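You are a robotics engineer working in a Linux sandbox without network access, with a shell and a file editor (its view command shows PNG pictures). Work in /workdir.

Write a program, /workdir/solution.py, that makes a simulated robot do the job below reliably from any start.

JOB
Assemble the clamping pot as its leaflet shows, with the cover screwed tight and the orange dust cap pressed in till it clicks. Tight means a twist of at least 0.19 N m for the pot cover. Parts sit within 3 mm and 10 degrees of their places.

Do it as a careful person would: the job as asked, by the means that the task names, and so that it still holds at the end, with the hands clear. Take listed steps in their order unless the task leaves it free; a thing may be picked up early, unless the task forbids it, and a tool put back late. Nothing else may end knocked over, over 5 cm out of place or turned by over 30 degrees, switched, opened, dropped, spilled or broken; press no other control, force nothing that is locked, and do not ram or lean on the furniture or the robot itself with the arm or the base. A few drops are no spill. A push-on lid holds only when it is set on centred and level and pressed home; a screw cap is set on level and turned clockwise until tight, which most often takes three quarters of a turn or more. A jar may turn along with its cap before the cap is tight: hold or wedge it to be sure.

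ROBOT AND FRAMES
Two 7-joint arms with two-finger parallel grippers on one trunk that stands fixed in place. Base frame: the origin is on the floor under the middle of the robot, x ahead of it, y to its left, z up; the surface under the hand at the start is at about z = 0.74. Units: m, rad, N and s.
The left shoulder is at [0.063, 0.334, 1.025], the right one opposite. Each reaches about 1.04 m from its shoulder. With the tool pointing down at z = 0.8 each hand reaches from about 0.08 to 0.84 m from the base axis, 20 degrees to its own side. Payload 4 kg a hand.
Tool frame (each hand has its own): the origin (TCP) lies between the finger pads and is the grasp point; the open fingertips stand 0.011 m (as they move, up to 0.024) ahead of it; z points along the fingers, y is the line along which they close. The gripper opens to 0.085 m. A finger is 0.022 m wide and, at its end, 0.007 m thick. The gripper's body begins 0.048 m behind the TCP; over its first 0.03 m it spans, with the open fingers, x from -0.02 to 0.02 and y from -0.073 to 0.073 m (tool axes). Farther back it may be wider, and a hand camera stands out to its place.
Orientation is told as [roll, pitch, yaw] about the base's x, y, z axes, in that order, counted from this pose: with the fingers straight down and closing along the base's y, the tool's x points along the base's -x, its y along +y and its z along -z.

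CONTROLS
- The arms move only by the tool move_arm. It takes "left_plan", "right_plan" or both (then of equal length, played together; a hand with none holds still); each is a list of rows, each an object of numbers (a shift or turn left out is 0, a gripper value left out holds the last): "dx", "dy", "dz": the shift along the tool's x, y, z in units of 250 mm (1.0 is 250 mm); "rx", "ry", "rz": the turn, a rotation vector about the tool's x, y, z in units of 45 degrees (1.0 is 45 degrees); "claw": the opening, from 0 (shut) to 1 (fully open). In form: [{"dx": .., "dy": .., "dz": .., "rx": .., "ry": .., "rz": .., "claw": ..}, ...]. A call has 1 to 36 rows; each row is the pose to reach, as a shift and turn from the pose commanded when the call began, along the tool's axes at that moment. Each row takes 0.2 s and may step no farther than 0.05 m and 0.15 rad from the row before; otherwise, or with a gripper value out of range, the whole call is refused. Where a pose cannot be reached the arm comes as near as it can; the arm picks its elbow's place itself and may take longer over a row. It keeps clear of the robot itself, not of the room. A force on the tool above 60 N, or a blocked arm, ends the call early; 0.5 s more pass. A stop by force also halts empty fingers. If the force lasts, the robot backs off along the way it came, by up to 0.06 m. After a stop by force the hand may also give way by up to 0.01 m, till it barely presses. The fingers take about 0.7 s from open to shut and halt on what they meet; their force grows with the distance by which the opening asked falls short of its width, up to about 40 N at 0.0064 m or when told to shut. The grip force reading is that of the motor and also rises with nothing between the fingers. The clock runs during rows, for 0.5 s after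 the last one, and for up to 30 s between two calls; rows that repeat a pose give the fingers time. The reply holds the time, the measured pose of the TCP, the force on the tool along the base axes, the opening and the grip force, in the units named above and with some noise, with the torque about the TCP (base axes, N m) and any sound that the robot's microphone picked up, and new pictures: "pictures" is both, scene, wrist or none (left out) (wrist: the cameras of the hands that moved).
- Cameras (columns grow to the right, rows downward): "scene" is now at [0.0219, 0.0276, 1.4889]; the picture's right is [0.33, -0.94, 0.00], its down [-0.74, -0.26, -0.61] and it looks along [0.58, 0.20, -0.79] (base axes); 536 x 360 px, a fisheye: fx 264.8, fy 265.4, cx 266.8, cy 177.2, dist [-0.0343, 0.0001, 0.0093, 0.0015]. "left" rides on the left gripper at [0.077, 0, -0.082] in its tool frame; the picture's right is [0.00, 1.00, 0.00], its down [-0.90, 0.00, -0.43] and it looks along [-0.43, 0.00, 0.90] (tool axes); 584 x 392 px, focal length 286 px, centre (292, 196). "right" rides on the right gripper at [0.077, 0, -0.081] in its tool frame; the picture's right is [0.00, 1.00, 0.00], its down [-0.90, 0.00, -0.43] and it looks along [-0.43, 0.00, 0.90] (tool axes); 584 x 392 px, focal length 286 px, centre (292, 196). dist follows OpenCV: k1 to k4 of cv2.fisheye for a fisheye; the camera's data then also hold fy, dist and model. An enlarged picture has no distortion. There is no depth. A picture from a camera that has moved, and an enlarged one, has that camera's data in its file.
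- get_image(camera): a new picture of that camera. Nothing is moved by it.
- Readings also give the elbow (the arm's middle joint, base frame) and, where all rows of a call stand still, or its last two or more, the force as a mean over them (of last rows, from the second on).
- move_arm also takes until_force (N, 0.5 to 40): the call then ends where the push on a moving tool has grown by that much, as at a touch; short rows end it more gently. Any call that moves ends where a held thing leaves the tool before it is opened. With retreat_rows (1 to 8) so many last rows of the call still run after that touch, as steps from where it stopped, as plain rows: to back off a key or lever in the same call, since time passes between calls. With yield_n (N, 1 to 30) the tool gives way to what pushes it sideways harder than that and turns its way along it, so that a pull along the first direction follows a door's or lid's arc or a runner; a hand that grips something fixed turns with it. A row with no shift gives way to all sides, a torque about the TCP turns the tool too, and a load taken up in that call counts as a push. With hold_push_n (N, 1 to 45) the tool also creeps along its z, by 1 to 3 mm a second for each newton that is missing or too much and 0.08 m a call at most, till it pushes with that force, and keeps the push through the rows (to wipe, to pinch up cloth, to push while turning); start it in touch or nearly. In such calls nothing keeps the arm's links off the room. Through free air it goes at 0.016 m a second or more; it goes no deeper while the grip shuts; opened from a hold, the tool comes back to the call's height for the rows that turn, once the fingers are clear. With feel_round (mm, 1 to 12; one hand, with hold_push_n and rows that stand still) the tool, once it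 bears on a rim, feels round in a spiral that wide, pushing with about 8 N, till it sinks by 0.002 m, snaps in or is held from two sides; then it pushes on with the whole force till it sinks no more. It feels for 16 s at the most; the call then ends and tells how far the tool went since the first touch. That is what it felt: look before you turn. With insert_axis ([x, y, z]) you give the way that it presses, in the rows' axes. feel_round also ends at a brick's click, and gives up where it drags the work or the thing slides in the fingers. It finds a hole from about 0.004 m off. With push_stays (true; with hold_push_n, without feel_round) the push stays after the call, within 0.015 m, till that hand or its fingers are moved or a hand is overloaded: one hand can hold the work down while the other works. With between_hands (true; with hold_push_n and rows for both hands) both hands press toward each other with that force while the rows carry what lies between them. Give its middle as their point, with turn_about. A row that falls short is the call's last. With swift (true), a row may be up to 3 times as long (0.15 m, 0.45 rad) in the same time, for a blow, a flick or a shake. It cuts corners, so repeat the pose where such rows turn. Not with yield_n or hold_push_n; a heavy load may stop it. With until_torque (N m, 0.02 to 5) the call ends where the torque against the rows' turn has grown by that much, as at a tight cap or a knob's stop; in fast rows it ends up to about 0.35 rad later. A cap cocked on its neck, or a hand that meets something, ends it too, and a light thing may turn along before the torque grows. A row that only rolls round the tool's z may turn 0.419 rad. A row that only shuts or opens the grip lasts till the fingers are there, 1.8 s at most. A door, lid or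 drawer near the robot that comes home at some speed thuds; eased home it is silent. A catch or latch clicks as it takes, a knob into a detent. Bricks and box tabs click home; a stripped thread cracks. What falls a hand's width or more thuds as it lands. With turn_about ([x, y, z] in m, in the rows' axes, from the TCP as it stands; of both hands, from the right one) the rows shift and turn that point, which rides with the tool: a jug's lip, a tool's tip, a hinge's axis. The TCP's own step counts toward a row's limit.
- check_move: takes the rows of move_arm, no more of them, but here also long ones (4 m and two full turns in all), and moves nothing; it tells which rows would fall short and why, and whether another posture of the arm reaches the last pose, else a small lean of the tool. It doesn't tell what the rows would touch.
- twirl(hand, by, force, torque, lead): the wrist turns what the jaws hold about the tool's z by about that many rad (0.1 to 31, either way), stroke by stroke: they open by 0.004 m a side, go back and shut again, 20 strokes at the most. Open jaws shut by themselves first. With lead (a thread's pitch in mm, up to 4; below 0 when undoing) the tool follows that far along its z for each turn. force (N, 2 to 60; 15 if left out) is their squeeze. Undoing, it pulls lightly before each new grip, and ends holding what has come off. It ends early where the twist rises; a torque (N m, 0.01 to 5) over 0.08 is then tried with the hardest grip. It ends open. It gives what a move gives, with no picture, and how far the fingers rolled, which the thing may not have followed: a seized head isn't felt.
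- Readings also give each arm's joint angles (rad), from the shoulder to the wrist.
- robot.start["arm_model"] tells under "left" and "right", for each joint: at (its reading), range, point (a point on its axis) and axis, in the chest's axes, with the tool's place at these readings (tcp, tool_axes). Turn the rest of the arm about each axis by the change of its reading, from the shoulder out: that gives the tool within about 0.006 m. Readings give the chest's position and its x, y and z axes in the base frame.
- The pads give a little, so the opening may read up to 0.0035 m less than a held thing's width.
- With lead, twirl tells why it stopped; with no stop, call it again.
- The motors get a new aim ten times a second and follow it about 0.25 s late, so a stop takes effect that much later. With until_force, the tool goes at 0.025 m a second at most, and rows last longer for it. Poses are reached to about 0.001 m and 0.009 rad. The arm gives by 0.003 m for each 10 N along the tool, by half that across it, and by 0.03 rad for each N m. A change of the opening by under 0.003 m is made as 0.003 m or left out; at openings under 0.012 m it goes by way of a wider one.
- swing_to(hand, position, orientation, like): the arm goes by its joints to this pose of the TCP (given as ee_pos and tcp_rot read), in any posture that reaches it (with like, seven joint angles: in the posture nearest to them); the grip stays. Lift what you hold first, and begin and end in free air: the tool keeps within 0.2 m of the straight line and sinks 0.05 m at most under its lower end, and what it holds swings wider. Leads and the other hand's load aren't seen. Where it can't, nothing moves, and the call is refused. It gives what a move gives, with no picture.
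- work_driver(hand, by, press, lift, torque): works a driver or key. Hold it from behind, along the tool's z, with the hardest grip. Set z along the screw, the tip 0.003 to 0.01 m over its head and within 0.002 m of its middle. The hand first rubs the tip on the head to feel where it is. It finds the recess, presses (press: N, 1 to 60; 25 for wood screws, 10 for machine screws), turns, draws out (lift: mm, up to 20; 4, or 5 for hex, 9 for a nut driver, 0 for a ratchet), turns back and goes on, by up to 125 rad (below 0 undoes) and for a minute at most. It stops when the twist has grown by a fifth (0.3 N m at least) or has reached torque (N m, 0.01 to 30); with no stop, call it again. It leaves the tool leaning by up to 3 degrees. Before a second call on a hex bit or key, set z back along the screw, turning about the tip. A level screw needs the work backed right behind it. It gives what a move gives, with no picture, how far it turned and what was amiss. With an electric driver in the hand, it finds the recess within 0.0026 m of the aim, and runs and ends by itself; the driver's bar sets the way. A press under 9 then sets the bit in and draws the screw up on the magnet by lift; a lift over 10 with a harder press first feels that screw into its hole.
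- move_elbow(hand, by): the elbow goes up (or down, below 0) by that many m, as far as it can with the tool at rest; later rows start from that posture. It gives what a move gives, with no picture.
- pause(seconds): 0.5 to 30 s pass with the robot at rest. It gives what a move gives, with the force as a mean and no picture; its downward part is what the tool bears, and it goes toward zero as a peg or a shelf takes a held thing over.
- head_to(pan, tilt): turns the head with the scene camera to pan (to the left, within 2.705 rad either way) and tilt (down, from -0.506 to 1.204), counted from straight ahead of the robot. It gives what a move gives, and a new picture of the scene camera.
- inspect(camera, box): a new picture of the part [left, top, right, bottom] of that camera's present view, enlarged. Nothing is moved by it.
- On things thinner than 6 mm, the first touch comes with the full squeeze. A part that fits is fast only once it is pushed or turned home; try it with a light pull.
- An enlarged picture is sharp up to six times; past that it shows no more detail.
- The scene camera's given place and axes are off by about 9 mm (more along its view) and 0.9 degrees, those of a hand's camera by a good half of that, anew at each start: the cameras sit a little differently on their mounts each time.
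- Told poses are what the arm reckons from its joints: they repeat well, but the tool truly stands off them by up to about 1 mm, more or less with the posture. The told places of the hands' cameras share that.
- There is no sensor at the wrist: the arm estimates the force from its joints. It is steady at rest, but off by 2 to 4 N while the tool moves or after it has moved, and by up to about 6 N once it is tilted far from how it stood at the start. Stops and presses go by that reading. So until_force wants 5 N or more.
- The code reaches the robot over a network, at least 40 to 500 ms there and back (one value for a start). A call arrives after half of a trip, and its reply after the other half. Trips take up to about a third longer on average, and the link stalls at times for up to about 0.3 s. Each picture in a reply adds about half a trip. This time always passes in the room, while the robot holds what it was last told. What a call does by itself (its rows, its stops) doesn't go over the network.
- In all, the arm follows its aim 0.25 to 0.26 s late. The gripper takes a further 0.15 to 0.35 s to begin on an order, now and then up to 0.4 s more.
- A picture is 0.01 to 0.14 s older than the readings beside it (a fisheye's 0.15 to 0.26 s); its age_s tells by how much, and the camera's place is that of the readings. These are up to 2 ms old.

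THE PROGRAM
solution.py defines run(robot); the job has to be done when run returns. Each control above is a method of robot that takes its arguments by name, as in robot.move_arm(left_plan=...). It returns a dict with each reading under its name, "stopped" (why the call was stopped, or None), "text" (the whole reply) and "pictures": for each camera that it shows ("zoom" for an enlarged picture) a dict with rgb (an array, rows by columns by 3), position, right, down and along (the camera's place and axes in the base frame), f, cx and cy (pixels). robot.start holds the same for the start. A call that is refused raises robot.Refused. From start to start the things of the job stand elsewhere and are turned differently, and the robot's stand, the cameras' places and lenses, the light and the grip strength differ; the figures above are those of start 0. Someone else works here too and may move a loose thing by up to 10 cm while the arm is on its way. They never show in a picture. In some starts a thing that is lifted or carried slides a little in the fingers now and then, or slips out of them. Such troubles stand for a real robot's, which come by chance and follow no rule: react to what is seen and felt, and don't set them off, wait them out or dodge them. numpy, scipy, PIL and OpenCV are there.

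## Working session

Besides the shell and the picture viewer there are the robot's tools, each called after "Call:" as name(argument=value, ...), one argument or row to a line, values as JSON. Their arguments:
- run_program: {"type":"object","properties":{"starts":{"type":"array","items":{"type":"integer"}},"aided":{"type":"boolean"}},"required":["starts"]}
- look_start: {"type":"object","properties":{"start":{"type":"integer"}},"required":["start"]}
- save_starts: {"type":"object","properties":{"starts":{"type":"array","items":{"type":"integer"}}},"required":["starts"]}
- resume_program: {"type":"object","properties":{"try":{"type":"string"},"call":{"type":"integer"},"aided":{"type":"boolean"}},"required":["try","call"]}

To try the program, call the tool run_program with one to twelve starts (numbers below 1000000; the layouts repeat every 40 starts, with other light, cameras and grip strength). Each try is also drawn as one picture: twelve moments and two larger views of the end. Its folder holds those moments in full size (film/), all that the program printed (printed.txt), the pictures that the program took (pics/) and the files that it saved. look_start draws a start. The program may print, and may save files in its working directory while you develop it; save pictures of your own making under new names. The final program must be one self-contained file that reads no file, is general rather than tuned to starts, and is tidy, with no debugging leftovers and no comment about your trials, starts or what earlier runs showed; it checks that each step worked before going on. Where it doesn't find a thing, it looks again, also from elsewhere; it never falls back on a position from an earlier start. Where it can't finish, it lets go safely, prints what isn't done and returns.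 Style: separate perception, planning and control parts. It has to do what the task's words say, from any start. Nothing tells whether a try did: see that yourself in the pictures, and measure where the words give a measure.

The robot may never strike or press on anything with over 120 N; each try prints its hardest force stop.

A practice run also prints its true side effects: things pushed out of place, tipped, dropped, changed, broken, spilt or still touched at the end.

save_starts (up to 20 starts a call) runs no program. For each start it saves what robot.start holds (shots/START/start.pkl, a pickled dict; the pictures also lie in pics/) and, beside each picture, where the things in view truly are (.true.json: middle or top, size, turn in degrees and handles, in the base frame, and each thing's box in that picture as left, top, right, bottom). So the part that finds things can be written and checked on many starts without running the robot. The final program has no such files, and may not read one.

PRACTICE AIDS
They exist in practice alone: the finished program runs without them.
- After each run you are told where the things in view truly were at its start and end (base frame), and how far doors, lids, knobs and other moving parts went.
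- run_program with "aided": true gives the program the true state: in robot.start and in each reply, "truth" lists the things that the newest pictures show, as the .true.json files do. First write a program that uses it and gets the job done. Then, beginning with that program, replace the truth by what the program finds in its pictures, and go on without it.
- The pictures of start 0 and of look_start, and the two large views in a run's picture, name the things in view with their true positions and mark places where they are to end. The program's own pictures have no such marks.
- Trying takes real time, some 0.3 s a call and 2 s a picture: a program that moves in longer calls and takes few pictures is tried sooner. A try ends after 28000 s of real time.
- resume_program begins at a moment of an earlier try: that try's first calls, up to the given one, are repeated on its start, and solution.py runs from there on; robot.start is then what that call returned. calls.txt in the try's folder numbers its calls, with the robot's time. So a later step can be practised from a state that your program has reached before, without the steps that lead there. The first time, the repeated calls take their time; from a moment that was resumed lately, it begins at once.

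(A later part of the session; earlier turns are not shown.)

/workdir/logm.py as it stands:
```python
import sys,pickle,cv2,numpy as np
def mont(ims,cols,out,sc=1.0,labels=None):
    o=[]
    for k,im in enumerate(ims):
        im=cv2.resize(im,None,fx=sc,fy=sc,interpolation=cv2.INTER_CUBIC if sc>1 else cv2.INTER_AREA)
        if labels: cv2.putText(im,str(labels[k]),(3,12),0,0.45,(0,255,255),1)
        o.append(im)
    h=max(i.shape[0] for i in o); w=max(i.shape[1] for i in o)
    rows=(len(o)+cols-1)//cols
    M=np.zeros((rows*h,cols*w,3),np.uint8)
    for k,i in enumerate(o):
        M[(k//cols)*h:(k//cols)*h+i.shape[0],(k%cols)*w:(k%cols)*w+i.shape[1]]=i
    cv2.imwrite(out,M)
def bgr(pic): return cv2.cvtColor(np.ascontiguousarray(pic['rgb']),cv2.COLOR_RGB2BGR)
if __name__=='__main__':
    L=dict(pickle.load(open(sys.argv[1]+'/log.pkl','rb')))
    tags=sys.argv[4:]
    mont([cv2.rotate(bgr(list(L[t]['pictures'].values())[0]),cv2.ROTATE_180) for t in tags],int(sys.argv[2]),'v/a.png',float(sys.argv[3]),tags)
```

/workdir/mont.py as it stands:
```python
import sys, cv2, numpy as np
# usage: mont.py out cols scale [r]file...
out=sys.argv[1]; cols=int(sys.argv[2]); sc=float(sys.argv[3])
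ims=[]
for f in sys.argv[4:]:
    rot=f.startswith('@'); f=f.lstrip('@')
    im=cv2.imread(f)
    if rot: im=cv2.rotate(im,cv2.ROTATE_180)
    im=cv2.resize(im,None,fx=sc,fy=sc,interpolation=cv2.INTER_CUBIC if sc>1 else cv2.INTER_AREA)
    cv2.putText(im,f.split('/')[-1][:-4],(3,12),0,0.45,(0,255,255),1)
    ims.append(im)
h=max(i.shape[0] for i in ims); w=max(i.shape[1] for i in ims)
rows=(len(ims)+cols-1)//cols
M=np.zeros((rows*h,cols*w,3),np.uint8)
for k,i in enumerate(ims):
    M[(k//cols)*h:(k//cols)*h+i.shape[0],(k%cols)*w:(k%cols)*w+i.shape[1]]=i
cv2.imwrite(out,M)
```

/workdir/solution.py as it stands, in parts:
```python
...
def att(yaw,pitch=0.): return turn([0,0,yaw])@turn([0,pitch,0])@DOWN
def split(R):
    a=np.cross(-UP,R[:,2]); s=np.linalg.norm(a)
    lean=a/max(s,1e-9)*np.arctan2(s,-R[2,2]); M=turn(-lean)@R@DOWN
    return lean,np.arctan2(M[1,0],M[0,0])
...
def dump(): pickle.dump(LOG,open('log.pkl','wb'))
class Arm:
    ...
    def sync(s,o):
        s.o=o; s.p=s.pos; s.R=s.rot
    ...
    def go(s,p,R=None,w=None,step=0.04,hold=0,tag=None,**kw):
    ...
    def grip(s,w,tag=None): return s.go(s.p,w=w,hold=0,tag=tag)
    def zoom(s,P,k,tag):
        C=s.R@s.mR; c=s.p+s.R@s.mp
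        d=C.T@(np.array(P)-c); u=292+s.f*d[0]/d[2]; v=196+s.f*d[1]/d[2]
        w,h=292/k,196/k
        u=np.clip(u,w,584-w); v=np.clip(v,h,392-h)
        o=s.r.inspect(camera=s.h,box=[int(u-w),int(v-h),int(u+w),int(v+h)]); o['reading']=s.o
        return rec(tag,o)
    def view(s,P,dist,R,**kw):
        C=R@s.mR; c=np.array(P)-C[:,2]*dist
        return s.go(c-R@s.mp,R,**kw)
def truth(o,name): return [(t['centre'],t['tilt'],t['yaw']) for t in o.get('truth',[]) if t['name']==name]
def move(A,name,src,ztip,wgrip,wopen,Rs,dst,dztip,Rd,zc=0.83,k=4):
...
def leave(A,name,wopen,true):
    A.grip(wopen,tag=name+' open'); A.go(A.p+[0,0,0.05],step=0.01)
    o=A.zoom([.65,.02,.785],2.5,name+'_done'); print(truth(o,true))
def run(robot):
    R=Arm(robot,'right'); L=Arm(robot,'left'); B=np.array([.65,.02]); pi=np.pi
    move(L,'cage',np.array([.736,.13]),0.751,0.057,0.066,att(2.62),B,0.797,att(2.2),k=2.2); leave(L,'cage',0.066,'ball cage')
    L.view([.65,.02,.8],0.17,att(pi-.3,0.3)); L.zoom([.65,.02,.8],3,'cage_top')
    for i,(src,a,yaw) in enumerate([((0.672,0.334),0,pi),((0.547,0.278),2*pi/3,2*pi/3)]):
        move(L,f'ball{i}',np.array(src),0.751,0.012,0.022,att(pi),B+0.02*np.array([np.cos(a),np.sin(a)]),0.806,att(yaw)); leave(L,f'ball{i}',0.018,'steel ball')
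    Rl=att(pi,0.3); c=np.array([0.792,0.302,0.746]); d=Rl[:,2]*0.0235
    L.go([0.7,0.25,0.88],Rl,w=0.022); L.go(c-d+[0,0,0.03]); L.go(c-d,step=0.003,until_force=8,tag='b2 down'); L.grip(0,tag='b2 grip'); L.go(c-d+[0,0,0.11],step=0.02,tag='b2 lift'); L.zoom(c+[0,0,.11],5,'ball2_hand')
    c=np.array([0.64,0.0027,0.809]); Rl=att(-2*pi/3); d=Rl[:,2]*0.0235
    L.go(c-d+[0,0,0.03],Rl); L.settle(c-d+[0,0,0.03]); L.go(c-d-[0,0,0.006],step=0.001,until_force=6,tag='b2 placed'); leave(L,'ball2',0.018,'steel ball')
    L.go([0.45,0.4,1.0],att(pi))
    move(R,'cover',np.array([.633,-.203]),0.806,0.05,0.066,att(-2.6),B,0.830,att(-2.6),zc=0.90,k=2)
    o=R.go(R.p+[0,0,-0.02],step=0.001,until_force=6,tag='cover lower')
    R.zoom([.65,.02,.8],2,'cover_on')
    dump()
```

View /workdir/v/a.png

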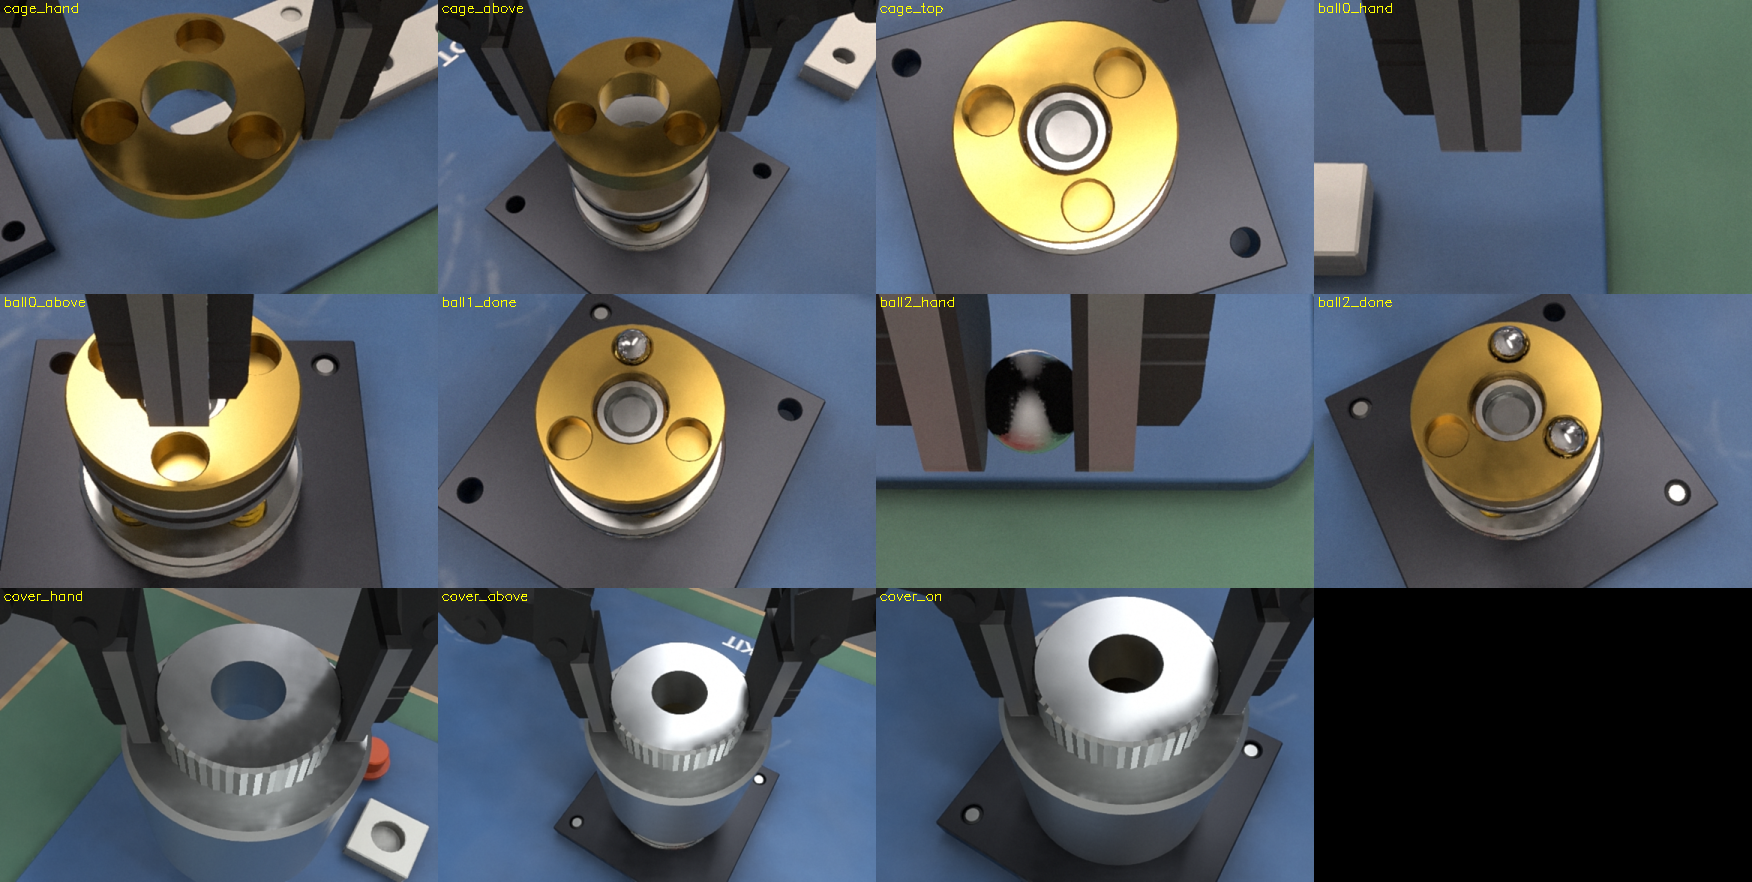

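```bash
cd /workdir; python3 - <<'EOF'
s=open('solution.py').read()
s=s[:s.index('def run(robot)')]
s+='''def short(o): return ' | '.join(l for l in o['text'].split('\\n') if not l.startswith(('left','chest','head','right_elbow')))
def run(robot):
    R=Arm(robot,'right'); L=Arm(robot,'left'); B=np.array([.65,.02]); pi=np.pi
    for i in range(4):
        o=robot.twirl(hand='right',by=12,force=30,torque=0.35,lead=1.5); R.sync(o); print(short(o))
        o=R.zoom([.65,.02,.8],2,f'tw{i}'); print(truth(o,'pot cover'))
        if i and 'twist' in R.o['text']: break
    R.grip(0,tag='regrip')
    lean,y=split(R.R)
    o=R.r.move_arm(right_plan=[dict(rz=0.02*k) for k in range(1,16)],until_torque=0.4); R.sync(o); print(short(o))
    R.grip(0.066); R.go(R.p+[0,0,0.05],step=0.02); o=R.zoom([.65,.02,.82],2,f'tight'); print(truth(o,'pot cover'))
    move(R,'cap',np.array([.518,-.163]),0.7605,0.022,0.034,att(-2.6),B,0.84,att(-2.6),zc=0.87,k=4)
    for i in range(8):
        o=R.go(R.p+[0,0,-0.002],step=0.001); print(short(o)); 
        if o['right_ft_force'][2]>25: break
    leave(R,'cap',0.034,'dust cap')
    R.view([.65,.02,.82],0.2,att(-2.6,0.9)); R.zoom([.65,.02,.81],2,'side')
    dump()
'''
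open('solution.py','w').write(s)
EOF
```

```text
(no output)
```

Call:
resume_program(
  try="007_start0",
  call=204,
  aided=true,
)

```text
start 0: the program ran to its end; ended at 429 s after 39 calls; force stops 0; side effects: none; picture: runs/008_start0/film.png
truly, at the start (base frame, m): die spring middle [0.501, 0.261, 0.759], turned -99.0 degrees; die spring middle [0.666, 0.214, 0.759], turned -38.0 degrees; die spring middle [0.74, 0.195, 0.759], turned -88.0 degrees; die spring middle [0.723, 0.244, 0.759], turned -19.0 degrees; pot piston middle [0.58, 0.169, 0.756], turned 136.0 degrees; ball cage middle [0.736, 0.13, 0.753], turned 54.0 degrees; steel ball middle [0.672, 0.334, 0.754], turned -143.0 degrees; steel ball middle [0.792, 0.302, 0.746], turned 29.0 degrees; steel ball middle [0.547, 0.278, 0.754], turned 48.0 degrees; pot cover middle [0.633, -0.203, 0.783], turned -130.0 degrees; dust cap middle [0.518, -0.163, 0.759], turned 125.0 degrees; pot kit board middle [0.62, 0.02, 0.75], turned -90.0 degrees; clamping pot base middle [0.65, 0.02, 0.772], turned -90.0 degrees; sliding jaw middle [0.71, 0.528, 0.751], turned 92.0 degrees; fixed jaw middle [0.71, 0.592, 0.751], turned 92.0 degrees
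truly, at the end (base frame, m): die spring middle [0.665, 0.005, 0.772], turned -145.0 degrees; die spring middle [0.666, 0.035, 0.772], turned 6.0 degrees; pot piston middle [0.65, 0.02, 0.791], turned -168.0 degrees; ball cage middle [0.651, 0.019, 0.799], turned 29.0 degrees; steel ball middle [0.672, 0.334, 0.754], turned -143.0 degrees; pot cover middle [0.65, 0.02, 0.795], turned -131.0 degrees; dust cap middle [0.65, 0.02, 0.834], turned 125.0 degrees; clamping pot base middle [0.65, 0.02, 0.772], turned -90.0 degrees; pot kit board middle [0.62, 0.02, 0.75], turned -90.0 degrees; leaflet middle [0.937, -0.121, 0.873], turned -78.0 degrees; sliding jaw middle [0.71, 0.528, 0.751], turned 92.0 degrees; towel middle [0.896, 0.245, 0.759], its own corners [[0.879, 0.236, 0.741], [0.837, 0.161, 0.752], [0.946, 0.16, 0.741], [0.981, 0.363, 0.741]], 25% lying open; clamping knob middle [0.797, 0.508, 0.758], turned -90.0 degrees
 | right_ft_torque: [-0.23, 0.18, 0.08] | right_width: 0.022 | right_grip_force: 39.9 | right_joint angles: [0.517, 1.101, -0.063, 0.625, 0.056, 1.415, -0.016] | right joints allow a turn about the tool's z of: [3.316, -3.316] | heard: snap
SHORT [-0.0004 -0.0002  0.0049] .518, 1.1, -0.061, 0.628, 0.058, 1.412, -0.017]
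right_elbow: [0.388, -0.1491, 1.216]
right joints allow a turn about the tool's z of: [3.316, -3.316]
chest position: [-0.0005, -0.0001, 1.0248]
chest axes: [[1.0, 0.0, 0.0004], [0.0, 1.0, 0.0001], [-0.0004, -0.0001, 1.0]]
head pan, tilt: [0.34, 0.911]
clock: 420.1 | right_ee_pos: [0.6496, 0.0202, 0.859] | right_tcp_rot: [0.001, 0.003, -2.604] | right_ft_force: [-5.3, -1.0, 16.1] | right_ft_torque: [-0.24, 0.18, 0.06] | right_width: 0.022 | right_grip_force: 39.9 | right_joint angles: [0.518, 1.1, -0.061, 0.628, 0.058, 1.412, -0.017] | right joints allow a turn about the tool's z of: [3.316, -3.316]
clock: 421.3 | right_ee_pos: [0.6496, 0.0202, 0.859] | right_tcp_rot: [0.002, 0.005, -2.604] | right_ft_force: [-6.2, -1.6, 18.5] | right_ft_torque: [-0.27, 0.21, 0.05] | right_width: 0.022 | right_grip_force: 39.9 | right_joint angles: [0.518, 1.1, -0.061, 0.63, 0.058, 1.41, -0.017] | right joints allow a turn about the tool's z of: [3.316, -3.316]
SHORT [0.e+00 1.e-04 4.e-03] 517, 1.098, -0.061, 0.63, 0.058, 1.408, -0.017]
right_elbow: [0.388, -0.1488, 1.217]
right joints allow a turn about the tool's z of: [3.316, -3.316]
chest position: [-0.0006, -0.0001, 1.0248]
chest axes: [[1.0, 0.0, 0.0006], [0.0, 1.0, 0.0001], [-0.0006, -0.0001, 1.0]]
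head pan, tilt: [0.34, 0.911]
clock: 422.5 | right_ee_pos: [0.6496, 0.0203, 0.859] | right_tcp_rot: [0.002, 0.005, -2.604] | right_ft_force: [-7.3, -2.3, 21.1] | right_ft_torque: [-0.28, 0.23, 0.07] | right_width: 0.022 | right_grip_force: 40.1 | right_joint angles: [0.517, 1.098, -0.061, 0.63, 0.058, 1.408, -0.017] | right joints allow a turn about the tool's z of: [3.316, -3.316]
cap open r [0.6495, 0.0202, 0.8589] [0.002, 0.005, -2.604] F[-0.5, 2.0, 2.5] T[-0.18, 0.05, 0.05] w0.0344 g0.1 q[0.518, 1.096, -0.061, 0.635, 0.058, 1.407, -0.017]  []
SHORT [ 0.0005 -0.0006 -0.0142] nt angles: [0.518, 1.091, -0.061, 0.529, 0.054, 1.524, -0.012]
right_elbow: [0.3871, -0.1499, 1.2192]
right joints allow a turn about the tool's z of: [3.142, -3.142]
chest position: [-0.0001, -0.0, 1.0248]
chest axes: [[1.0, 0.0, 0.0], [0.0, 1.0, 0.0], [0.0, 0.0, 1.0]]
head pan, tilt: [0.34, 0.911]
[([0.65, 0.02, 0.834], 0, 125.0)]
```

```bash
cd /workdir; D=$(ls -d runs/* | tail -1); echo $D; sed 's/ q\[.*\] / /; s/right_//g; s/| joint angles[^|]*//' $D/printed.txt | cut -c1-600 | head -16;  python3 logm.py $D 4 0.75 tw0 tw1 tight cap_hand cap_above cap_done side
```

```text
runs/008_start0
clock: 331.3 | ee_pos: [0.6495, 0.0199, 0.8419] | tcp_rot: [0.004, -0.01, 1.105] | ft_force: [0.7, 1.1, 2.4] | mean force: [0.67, 1.17, 2.05] | ft_torque: [-0.1, 0.31, 0.03] | width: 0.0651 | grip_force: 0.0 | fingers rolled: 12.008 | strokes: 5
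[([0.65, 0.02, 0.797], 0, -98.0)]
clock: 384.0 | ee_pos: [0.6494, 0.0203, 0.8417] | tcp_rot: [-0.007, 0.005, -2.812] | ft_force: [-0.1, 1.3, -1.1] | mean force: [-0.15, 1.38, -1.12] | ft_torque: [0.0, -0.03, -0.01] | width: 0.066 | grip_force: 0.1 | fingers rolled: 6.964 | strokes: 5 | stopped: the twist at the wrist rose to the torque asked for
[([0.65, 0.02, 0.795], 0, -131.0)]
regrip r [0.6494, 0.0204, 0.8417] [-0.007, 0.005, -2.812] F[-0.1, 1.4, -1.1] T[-0.02, -0.03, 0.01] w0.0505 g40.0  []
clock: 387.1 | ee_pos: [0.6494, 0.0204, 0.8417] | tcp_rot: [-0.007, 0.005, -2.812] | ft_force: [-0.1, 1.4, -1.1] | ft_torque: [0.0, -0.03, 0.01] | width: 0.0505 | grip_force: 40.4 | right joints allow a turn about the tool's z of: [2.967, -3.491] | stopped in row 3 (right hand): the torque grew by the amount asked; the commanded pose is now the measured one
[([0.65, 0.02, 0.795], 0, -131.0)]
cap down r [0.5176, -0.1633, 0.7842] [0.002, 0.0, -2.605] F[-1.3, 1.5, 1.3] T[-0.11, -0.03, -0.05] w0.0341 g0.0  []
cap grip r [0.5176, -0.1633, 0.7841] [0.002, 0.0, -2.605] F[-1.4, 2.1, 1.1] T[-0.2, -0.05, -0.05] w0.022 g39.8  []
cap lifted r [0.5179, -0.1631, 0.9001] [0.002, 0.0, -2.606] F[-0.2, 1.3, 0.8] T[-0.03, -0.04, -0.06] w0.022 g39.9  []
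cap above 1 r [0.6498, 0.0202, 0.8858] [0.002, 0.0, -2.604] F[-0.2, 1.7, 2.4] T[-0.19, -0.03, -0.09] w0.022 g39.7  []
cap placed r [0.6496, 0.02, 0.8606] [0.002, 0.0, -2.604] F[-0.4, -0.1, 2.9] T[0.16, 0.01, 0.09] w0.022 g40.2  []
clock: 414.1 | ee_pos: [0.6498, 0.0201, 0.8603] | tcp_rot: [0.002, 0.0, -2.604] | ft_force: [-0.8, -0.1, 3.7] | ft_torque: [0.08, 0.02, 0.05] | width: 0.022 | grip_force: 39.2 | right joints allow a turn about the tool's z of: [3.316, -3.316]
clock: 415.3 | ee_pos: [0.6499, 0.0202, 0.8602] | tcp_rot: [0.001, 0.002, -2.604] | ft_force: [-1.4, -0.5, 6.9] | ft_torque: [0.06, 0.05, 0.05] | width: 0.022 | grip_force: 39.8 | right joints allow a turn about the tool's z of: [3.316, -3.316]
SHORT [0.         0.0004     0.00476357] les: [0.518, 1.101, -0.061, 0.62, 0.056, 1.419, -0.017]
elbow: [0.3889, -0.1491, 1.2161]
```

View /workdir/v/a.png

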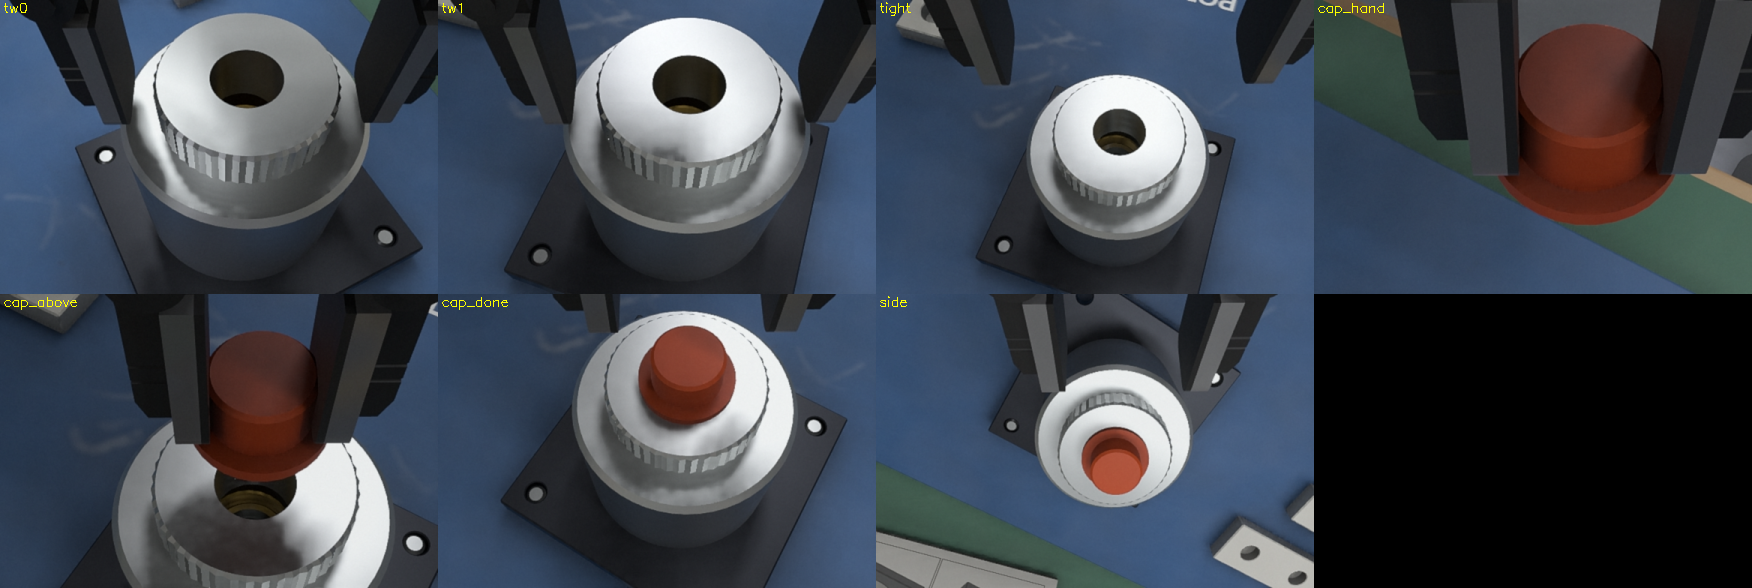

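```bash
cd /workdir; mkdir -p src dev; cat > src/10_geometry.py <<'EOF'
# ======================================================================================
# Geometry
# ======================================================================================

UP = np.array([0.0, 0.0, 1.0])
POINTING_DOWN = np.diag([-1.0, 1.0, -1.0])


def turn(vector):
    """Rotation matrix of a rotation vector."""
    return cv2.Rodrigues(np.array(vector, float))[0]


def wrap(angle, period=2 * np.pi):
    return (angle + period / 2) % period - period / 2


def unit(vector):
    return np.asarray(vector, float) / (np.linalg.norm(vector, axis=-1, keepdims=True) + 1e-12)


def heading(angle):
    return np.array([np.cos(angle), np.sin(angle), 0.0])


def bearing(vector):
    return float(np.arctan2(vector[1], vector[0]))


def gap(a, b):
    """Distance of two points as seen from above."""
    return float(np.hypot(a[0] - b[0], a[1] - b[1]))


def arc_between(a, b):
    """Rotation vector of the shortest turn from direction a to direction b."""
    across = np.cross(a, b)
    return unit(across) * np.arctan2(np.linalg.norm(across), np.dot(a, b))


def attitude(yaw, pitch=0.0):
    """Tool axes; the camera looks towards `yaw`, and a positive pitch lifts its side."""
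    return turn([0, 0, yaw]) @ turn([0, pitch, 0]) @ POINTING_DOWN


def lean_and_yaw(axes):
    """Splits tool axes into a lean from the vertical (rotation vector) and a yaw."""
    lean = arc_between(-UP, axes[:, 2])
    return lean, bearing((turn(-lean) @ axes @ POINTING_DOWN)[:, 0])


class Pose:
    """A rigid placement: origin p and axes R."""

    def __init__(self, p=(0.0, 0.0, 0.0), R=None):
        self.p = np.array(p, float)
        self.R = np.eye(3) if R is None else np.array(R, float)

    def __matmul__(self, other):
        return Pose(self.p + self.R @ other.p, self.R @ other.R)

    def inverse(self):
        return Pose(-self.R.T @ self.p, self.R.T)

    def apply(self, points):
        return np.asarray(points, float) @ self.R.T + self.p

    def local(self, points):
        return (np.asarray(points, float) - self.p) @ self.R

    def shifted(self, by):
        return Pose(self.p + by, self.R)

    def raised(self, by):
        return self.shifted(UP * by)

    def at_height(self, z):
        return self.raised(z - self.p[2])

    @property
    def axis(self):
        return self.R[:, 2]

    @property
    def yaw(self):
        return bearing(self.R[:, 0])

    @property
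    def tilt(self):
        """Angle between the z axis and the vertical, whichever way it points."""
        return float(np.arccos(min(1.0, abs(self.R[2, 2]))))


EOF
cat > dev/arm0.py <<'EOF'
UPPER_ARM, FOREARM, WRIST_TO_TCP = 0.4208, 0.3143, 0.3095

def tip_ahead(width):
    """How far the fingertips stand ahead of the TCP at this opening."""
    return 0.05715 * np.sqrt(1 - ((width / 2 - 0.0055) / 0.05715) ** 2) - 0.0326

class Reach:
    def __init__(self, shoulder):
        self.shoulder = np.array(shoulder, float)
    def posture(self, pose):
        span = pose.p - WRIST_TO_TCP * pose.axis - self.shoulder
        stretch = float(np.linalg.norm(span))
        d = min(stretch, UPPER_ARM + FOREARM - 1e-4)
        droop = np.arccos(np.clip((d * d + FOREARM ** 2 - UPPER_ARM ** 2) / (2 * d * FOREARM), -1, 1))
        slope = np.arcsin(span[2] / stretch) - droop
        forearm = np.cos(slope) * heading(bearing(span)) + np.sin(slope) * UP
        hinge = unit(np.cross(forearm, pose.axis))
        level = heading(bearing(span) + np.pi / 2)
        swivel = np.arctan2(np.cross(level, hinge) @ forearm, level @ hinge)
        bend = np.arccos(np.clip(forearm @ pose.axis, -1, 1))
        roll = np.arctan2(np.cross(pose.R[:, 1], -hinge) @ pose.axis, -pose.R[:, 1] @ hinge)
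        return stretch, swivel, bend, roll
    def azimuth(self, point):
        return bearing(point - self.shoulder)

class Arm:
    def __init__(self, robot, side):
        self.robot, self.side = robot, side
        self.reading = robot.start
        self.aim = self.pose
        model = robot.start['arm_model'][side]
        chest = Pose(robot.start['chest position'], np.array(robot.start['chest axes']).T)
        self.reach = Reach(chest.apply(model['point'][1]))
        self.roll_sign = 1.0 if side == 'right' else -1.0
        pic=robot.start['pictures'][side]; self.f=pic['f']
        self.mount = self.pose.inverse() @ Pose(pic['position'], np.array([pic['right'],pic['down'],pic['along']]).T)
    def read(self, name):
        return self.reading[f'{self.side}_{name}']
    @property
    def pose(self):
        return Pose(self.read('ee_pos'), Rotation.from_euler('xyz', self.read('tcp_rot')).as_matrix() @ POINTING_DOWN)
    def way(self, start, goal, step):
        lean0, yaw0 = lean_and_yaw(start.R)
        lean1, yaw1 = lean_and_yaw(goal.R)
        def line(spin):
            count = int(max(1, np.ceil(np.linalg.norm(goal.p - start.p) / step), np.ceil((abs(spin) + np.linalg.norm(lean1 - lean0)) / 0.14)))
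            return [Pose(start.p + (goal.p - start.p) * k, turn(lean0 + (lean1 - lean0) * k) @ attitude(yaw0 + spin * k)) for k in np.arange(1, count + 1) / count]
        spin = wrap(yaw1 - yaw0)
        poses = line(spin)
        if abs(spin) > 0.3:
            now = self.roll_sign * self.read('joint angles')[6]
            roll = np.unwrap([now] + [self.reach.posture(p)[3] for p in [start] + poses])[-1]
            poses = line(spin + wrap(roll) - roll)
        return poses
    def play(self, poses, width=None, **options):
        while poses:
            rows = []
            for pose in poses[:36]:
                step = self.aim.inverse() @ pose
                vector = Rotation.from_matrix(step.R).as_rotvec()
                if np.linalg.norm(vector) > 2.9: break
                row = dict(zip(('dx', 'dy', 'dz', 'rx', 'ry', 'rz'), np.r_[step.p / 0.25, vector / (np.pi / 4)].tolist()))
                if width is not None: row['claw'] = float(np.clip(width / 0.085, 0, 1))
                rows.append(row)
            self.reading = self.robot.move_arm(**{f'{self.side}_plan': rows}, **options)
            self.aim, poses = poses[len(rows) - 1], poses[len(rows):]
            if self.reading['stopped']:
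                self.aim = self.pose
                return False
            off = self.aim.inverse() @ self.pose
            if np.linalg.norm(off.p) > 0.004 or np.trace(off.R) < 3 - 0.03 ** 2:
                print('SHORT', self.side, off.p, self.read('joint angles'))
                self.aim = self.pose
                return False
        return True
    def go(self, goal, step=0.045, width=None, **options):
        return self.play(self.way(self.aim, goal, step), width, **options)
EOF
cat > dev/collect.py <<'EOF'
import pickle
LOG=[]
def zoom(A,P,field,tag):
    cam=A.pose@A.mount; d=cam.local(P); u=292+A.f*d[0]/d[2]; v=196+A.f*d[1]/d[2]
    w=float(np.clip(field/2*A.f/d[2],49,292)); h=w*392/584
    u=np.clip(u,w,584-w); v=np.clip(v,h,392-h)
    o=A.robot.inspect(camera=A.side,box=[int(u-w),int(v-h),int(u+w),int(v+h)])
    LOG.append((tag,dict(side=A.side,pic=o['pictures']['zoom'],truth=o.get('truth'),reading={k:v for k,v in A.reading.items() if k.startswith(A.side)})))
    print(tag,A.side,np.round(A.reach.posture(A.pose),2),A.read('joint angles'))
    return o
def look(A,P,dist,twist,slant,field,tag,pitch=0.):
    P=np.array(P,float); az=A.reach.azimuth(P)
    for lean in np.arange(0,0.8,0.05):
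        R=turn(-lean*heading(az+np.pi/2))@attitude(az+np.pi+twist,pitch)
        ray=R@np.array([-np.sin(slant),0,np.cos(slant)])
        pose=Pose(P-dist*ray-R@A.mount.p,R)
        if A.reach.posture(pose)[0]<0.71: break
    A.go(pose); return zoom(A,P,field,tag)
def run(robot):
    L=Arm(robot,'left'); R=Arm(robot,'right'); park={}
    for A,s in((L,1),(R,-1)):
        p=np.array([0.33,0.56*s,1.02]); park[A]=Pose(p,attitude(A.reach.azimuth(p)+np.pi)); A.go(park[A],width=0.085)
    o=robot.head_to(pan=-0.1,tilt=0.85); T=o['truth']
    LOG.append(('scene',dict(pic=o['pictures']['scene'],truth=T)))
    B=np.array([t['centre'] for t in T if t['name']=='clamping pot base'][0]); B[2]=0.77
    for A,s in((R,-1),(L,1)):
        A.go(Pose([0.45,B[1]+0.05*s,1.0],attitude(A.reach.azimuth(B)+np.pi)))
        for k,(d,tw,sl) in enumerate([(0.28,0,0.3),(0.19,-1.9,0.45),(0.19,0,0.45),(0.19,1.9,0.45)]):
            look(A,B,d,tw,sl,0.24,f'cal{k}')
        things={}
        for k,(dx,dy) in enumerate([(0.07,0.22),(-0.09,0.22)]):
            P=np.array([B[0]+dx,B[1]+dy*s*(1 if s>0 else 0.9),0.75])
            o=look(A,P,0.36,wrap(-A.reach.azimuth(P)),0.25,0.40,f'survey{k}',pitch=0.25)
            for t in o['truth']: things[(t['name'],tuple(t['centre']))]=t
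        names=['pot cover','dust cap'] if s<0 else ['die spring','pot piston','ball cage','steel ball']
        for k,t in enumerate(t for t in things.values() if t['name'] in names):
            P=np.array(t['centre']); big=t['size'][0]>0.04
            tw=((k*37+int(P[0]*1000))%7-3)*0.3
            look(A,P,0.21,tw,0.1,0.17,f"top:{t['name']}:{k}",pitch=0.1); LOG[-1][1]['target']=t
            look(A,P,0.2 if t['name']=='pot cover' else 0.165,tw,0.47,0.15 if big else 0.07,f"hover:{t['name']}:{k}"); LOG[-1][1]['target']=t
        A.go(A.aim.at_height(0.93)); A.go(park[A])
    pickle.dump(LOG,open('log.pkl','wb'))
EOF
cat > dev/imports.py <<'EOF'
import cv2
import numpy as np
from scipy.spatial.transform import Rotation
EOF
cat dev/imports.py src/10_geometry.py dev/arm0.py dev/collect.py > solution.py
```

```text
(no output)
```

Call:
run_program(
  starts=[7,13],
  aided=true,
)

```text
start 7: the program crashed; ended at 15 s after 5 calls; force stops 0; side effects: none; picture: runs/009_start7/film.png
truly, at the start (base frame, m): die spring middle [0.736, 0.136, 0.759], turned 29.0 degrees; die spring middle [0.828, 0.118, 0.751], turned -136.0 degrees; die spring middle [0.65, 0.119, 0.759], turned 170.0 degrees; die spring middle [0.553, -0.057, 0.759], turned 27.0 degrees; pot piston middle [0.559, 0.083, 0.756], turned 47.0 degrees; ball cage middle [0.61, -0.035, 0.753], turned -70.0 degrees; steel ball middle [0.606, -0.055, 0.758], turned 112.0 degrees; steel ball middle [0.707, -0.086, 0.754], turned -23.0 degrees; steel ball middle [0.826, 0.052, 0.746], turned -102.0 degrees; pot cover middle [0.785, -0.415, 0.783], turned 33.0 degrees; dust cap middle [0.694, -0.363, 0.759], turned 134.0 degrees; sliding jaw middle [0.76, 0.328, 0.751], turned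 92.0 degrees; pot kit board middle [0.67, -0.18, 0.75], turned -90.0 degrees; clamping pot base middle [0.7, -0.18, 0.772], turned -90.0 degrees; fixed jaw middle [0.76, 0.392, 0.751], turned 92.0 degrees
truly, at the end (base frame, m): die spring middle [0.736, 0.136, 0.759], turned 29.0 degrees; die spring middle [0.828, 0.118, 0.751], turned -136.0 degrees; die spring middle [0.65, 0.119, 0.759], turned 170.0 degrees; die spring middle [0.553, -0.057, 0.759], turned 27.0 degrees; pot piston middle [0.559, 0.083, 0.756], turned 47.0 degrees; ball cage middle [0.61, -0.035, 0.753], turned -70.0 degrees; steel ball middle [0.606, -0.055, 0.758], turned 112.0 degrees; steel ball middle [0.707, -0.086, 0.754], turned -23.0 degrees; steel ball middle [0.826, 0.052, 0.746], turned -102.0 degrees; pot cover middle [0.785, -0.415, 0.783], turned 33.0 degrees
Traceback (most recent call last):
  File "solution.py", line 198, in run
    B=np.array([t['centre'] for t in T if t['name']=='clamping pot base'][0]); B[2]=0.77
               ~~~~~~~~~~~~~~~~~~~~~~~~~~~~~~~~~~~~~~~~~~~~~~~~~~~~~~~~~~^^^
IndexError: list index out of range

start 13: the program crashed; ended at 12 s after 4 calls; force stops 0; side effects: none; picture: runs/009_start13/film.png
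truly, at the start (base frame, m): die spring middle [0.731, 0.298, 0.751], turned 127.0 degrees; die spring middle [0.737, 0.168, 0.751], turned -56.0 degrees; die spring middle [0.515, 0.282, 0.759], turned 170.0 degrees; die spring middle [0.738, 0.053, 0.746], turned -90.0 degrees; pot piston middle [0.65, 0.336, 0.752], turned -41.0 degrees; ball cage middle [0.474, 0.056, 0.753], turned 126.0 degrees; steel ball middle [0.713, 0.212, 0.754], turned -92.0 degrees; steel ball middle [0.461, 0.213, 0.754], turned 76.0 degrees; steel ball middle [0.534, 0.178, 0.754], turned -164.0 degrees; pot cover middle [0.59, -0.297, 0.783], turned -104.0 degrees; dust cap middle [0.57, -0.183, 0.759], turned 113.0 degrees; sliding jaw middle [0.66, 0.478, 0.751], turned 92.0 degrees; fixed jaw middle [0.66, 0.542, 0.751], turned 92.0 degrees; clamping knob middle [0.747, 0.458, 0.758], turned -90.0 degrees; aluminium billet middle [0.751, 0.54, 0.757], turned 2.0 degrees; clamping pot base middle [0.6, -0.03, 0.772], turned -90.0 degrees
truly, at the end (base frame, m): die spring middle [0.737, 0.168, 0.751], turned -56.0 degrees; die spring middle [0.515, 0.282, 0.759], turned 170.0 degrees; die spring middle [0.738, 0.053, 0.746], turned -90.0 degrees; pot piston middle [0.65, 0.336, 0.752], turned -41.0 degrees; ball cage middle [0.474, 0.056, 0.753], turned 126.0 degrees; steel ball middle [0.713, 0.212, 0.754], turned -92.0 degrees; steel ball middle [0.461, 0.213, 0.754], turned 76.0 degrees; steel ball middle [0.534, 0.178, 0.754], turned -164.0 degrees; pot cover middle [0.59, -0.297, 0.783], turned -104.0 degrees; dust cap middle [0.57, -0.183, 0.759], turned 113.0 degrees; fixed jaw middle [0.66, 0.542, 0.751], turned 92.0 degrees; sliding jaw middle [0.66, 0.478,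 0.751], turned 92.0 degrees
Traceback (most recent call last):
  File "solution.py", line 198, in run
    B=np.array([t['centre'] for t in T if t['name']=='clamping pot base'][0]); B[2]=0.77
               ~~~~~~~~~~~~~~~~~~~~~~~~~~~~~~~~~~~~~~~~~~~~~~~~~~~~~~~~~~^^^
IndexError: list index out of range
```

```bash
cd /workdir; ls runs; head -22 runs/*_start7/printed.txt
```

```text
002_start1
003_start0
004_start0
005_start0
006_start0
007_start0
008_start0
009_start13
009_start7
Traceback (most recent call last):
  File "solution.py", line 198, in run
    B=np.array([t['centre'] for t in T if t['name']=='clamping pot base'][0]); B[2]=0.77
               ~~~~~~~~~~~~~~~~~~~~~~~~~~~~~~~~~~~~~~~~~~~~~~~~~~~~~~~~~~^^^
IndexError: list index out of range
```

```bash
cd /workdir; ls runs/009_start7/pics runs/009_start13/pics; python3 mont.py v/a.png 2 1 $(ls runs/009_start7/pics/*scene.png | tail -1) $(ls runs/009_start13/pics/*scene.png | tail -1); cat runs/009_start7/calls.txt
```

```text
runs/009_start13/pics:
000_left.json
000_left.png
000_right.json
000_right.png
000_scene.json
000_scene.png
005_scene.json
005_scene.png

runs/009_start7/pics:
000_left.json
000_left.png
000_right.json
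000_right.png
000_scene.json
000_scene.png
007_scene.json
007_scene.png
1 4.8 s move_arm
2 6.8 s move_arm
3 11.6 s move_arm
4 13.6 s move_arm
5 15.0 s head_to
```

View /workdir/v/a.png

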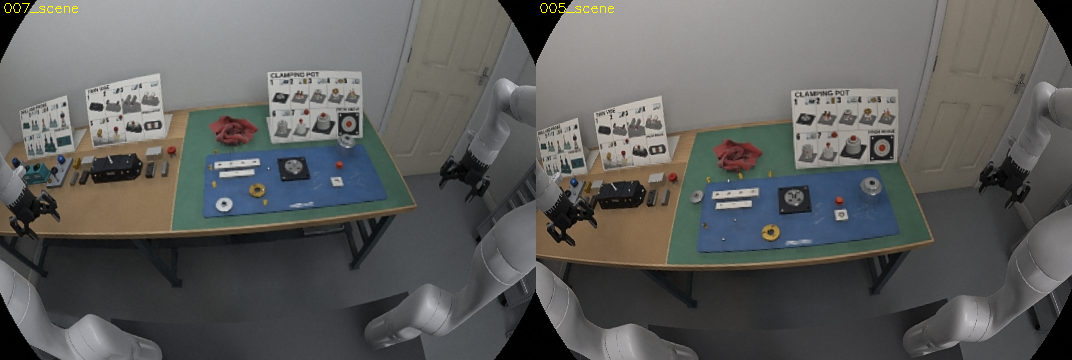

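```bash
cd /workdir; python3 - <<'EOF'
s=open('dev/collect.py').read()
s=s.replace("T=o['truth']\n","T=robot.start['truth']; print(len(o.get('truth',[])))\n")
s=s.replace("things={}\n","things={(t['name'],tuple(t['centre'])):t for t in T}\n")
s=s.replace("for t in o['truth']: things[(t['name'],tuple(t['centre']))]=t","for t in o.get('truth',[]):\n                if 'centre' in t and all(gap(t['centre'],c)>0.004 for n,c in things): things[(t['name'],tuple(t['centre']))]=t")
open('dev/collect.py','w').write(s)
EOF
cat dev/imports.py src/10_geometry.py dev/arm0.py dev/collect.py > solution.py
```

```text
(no output)
```

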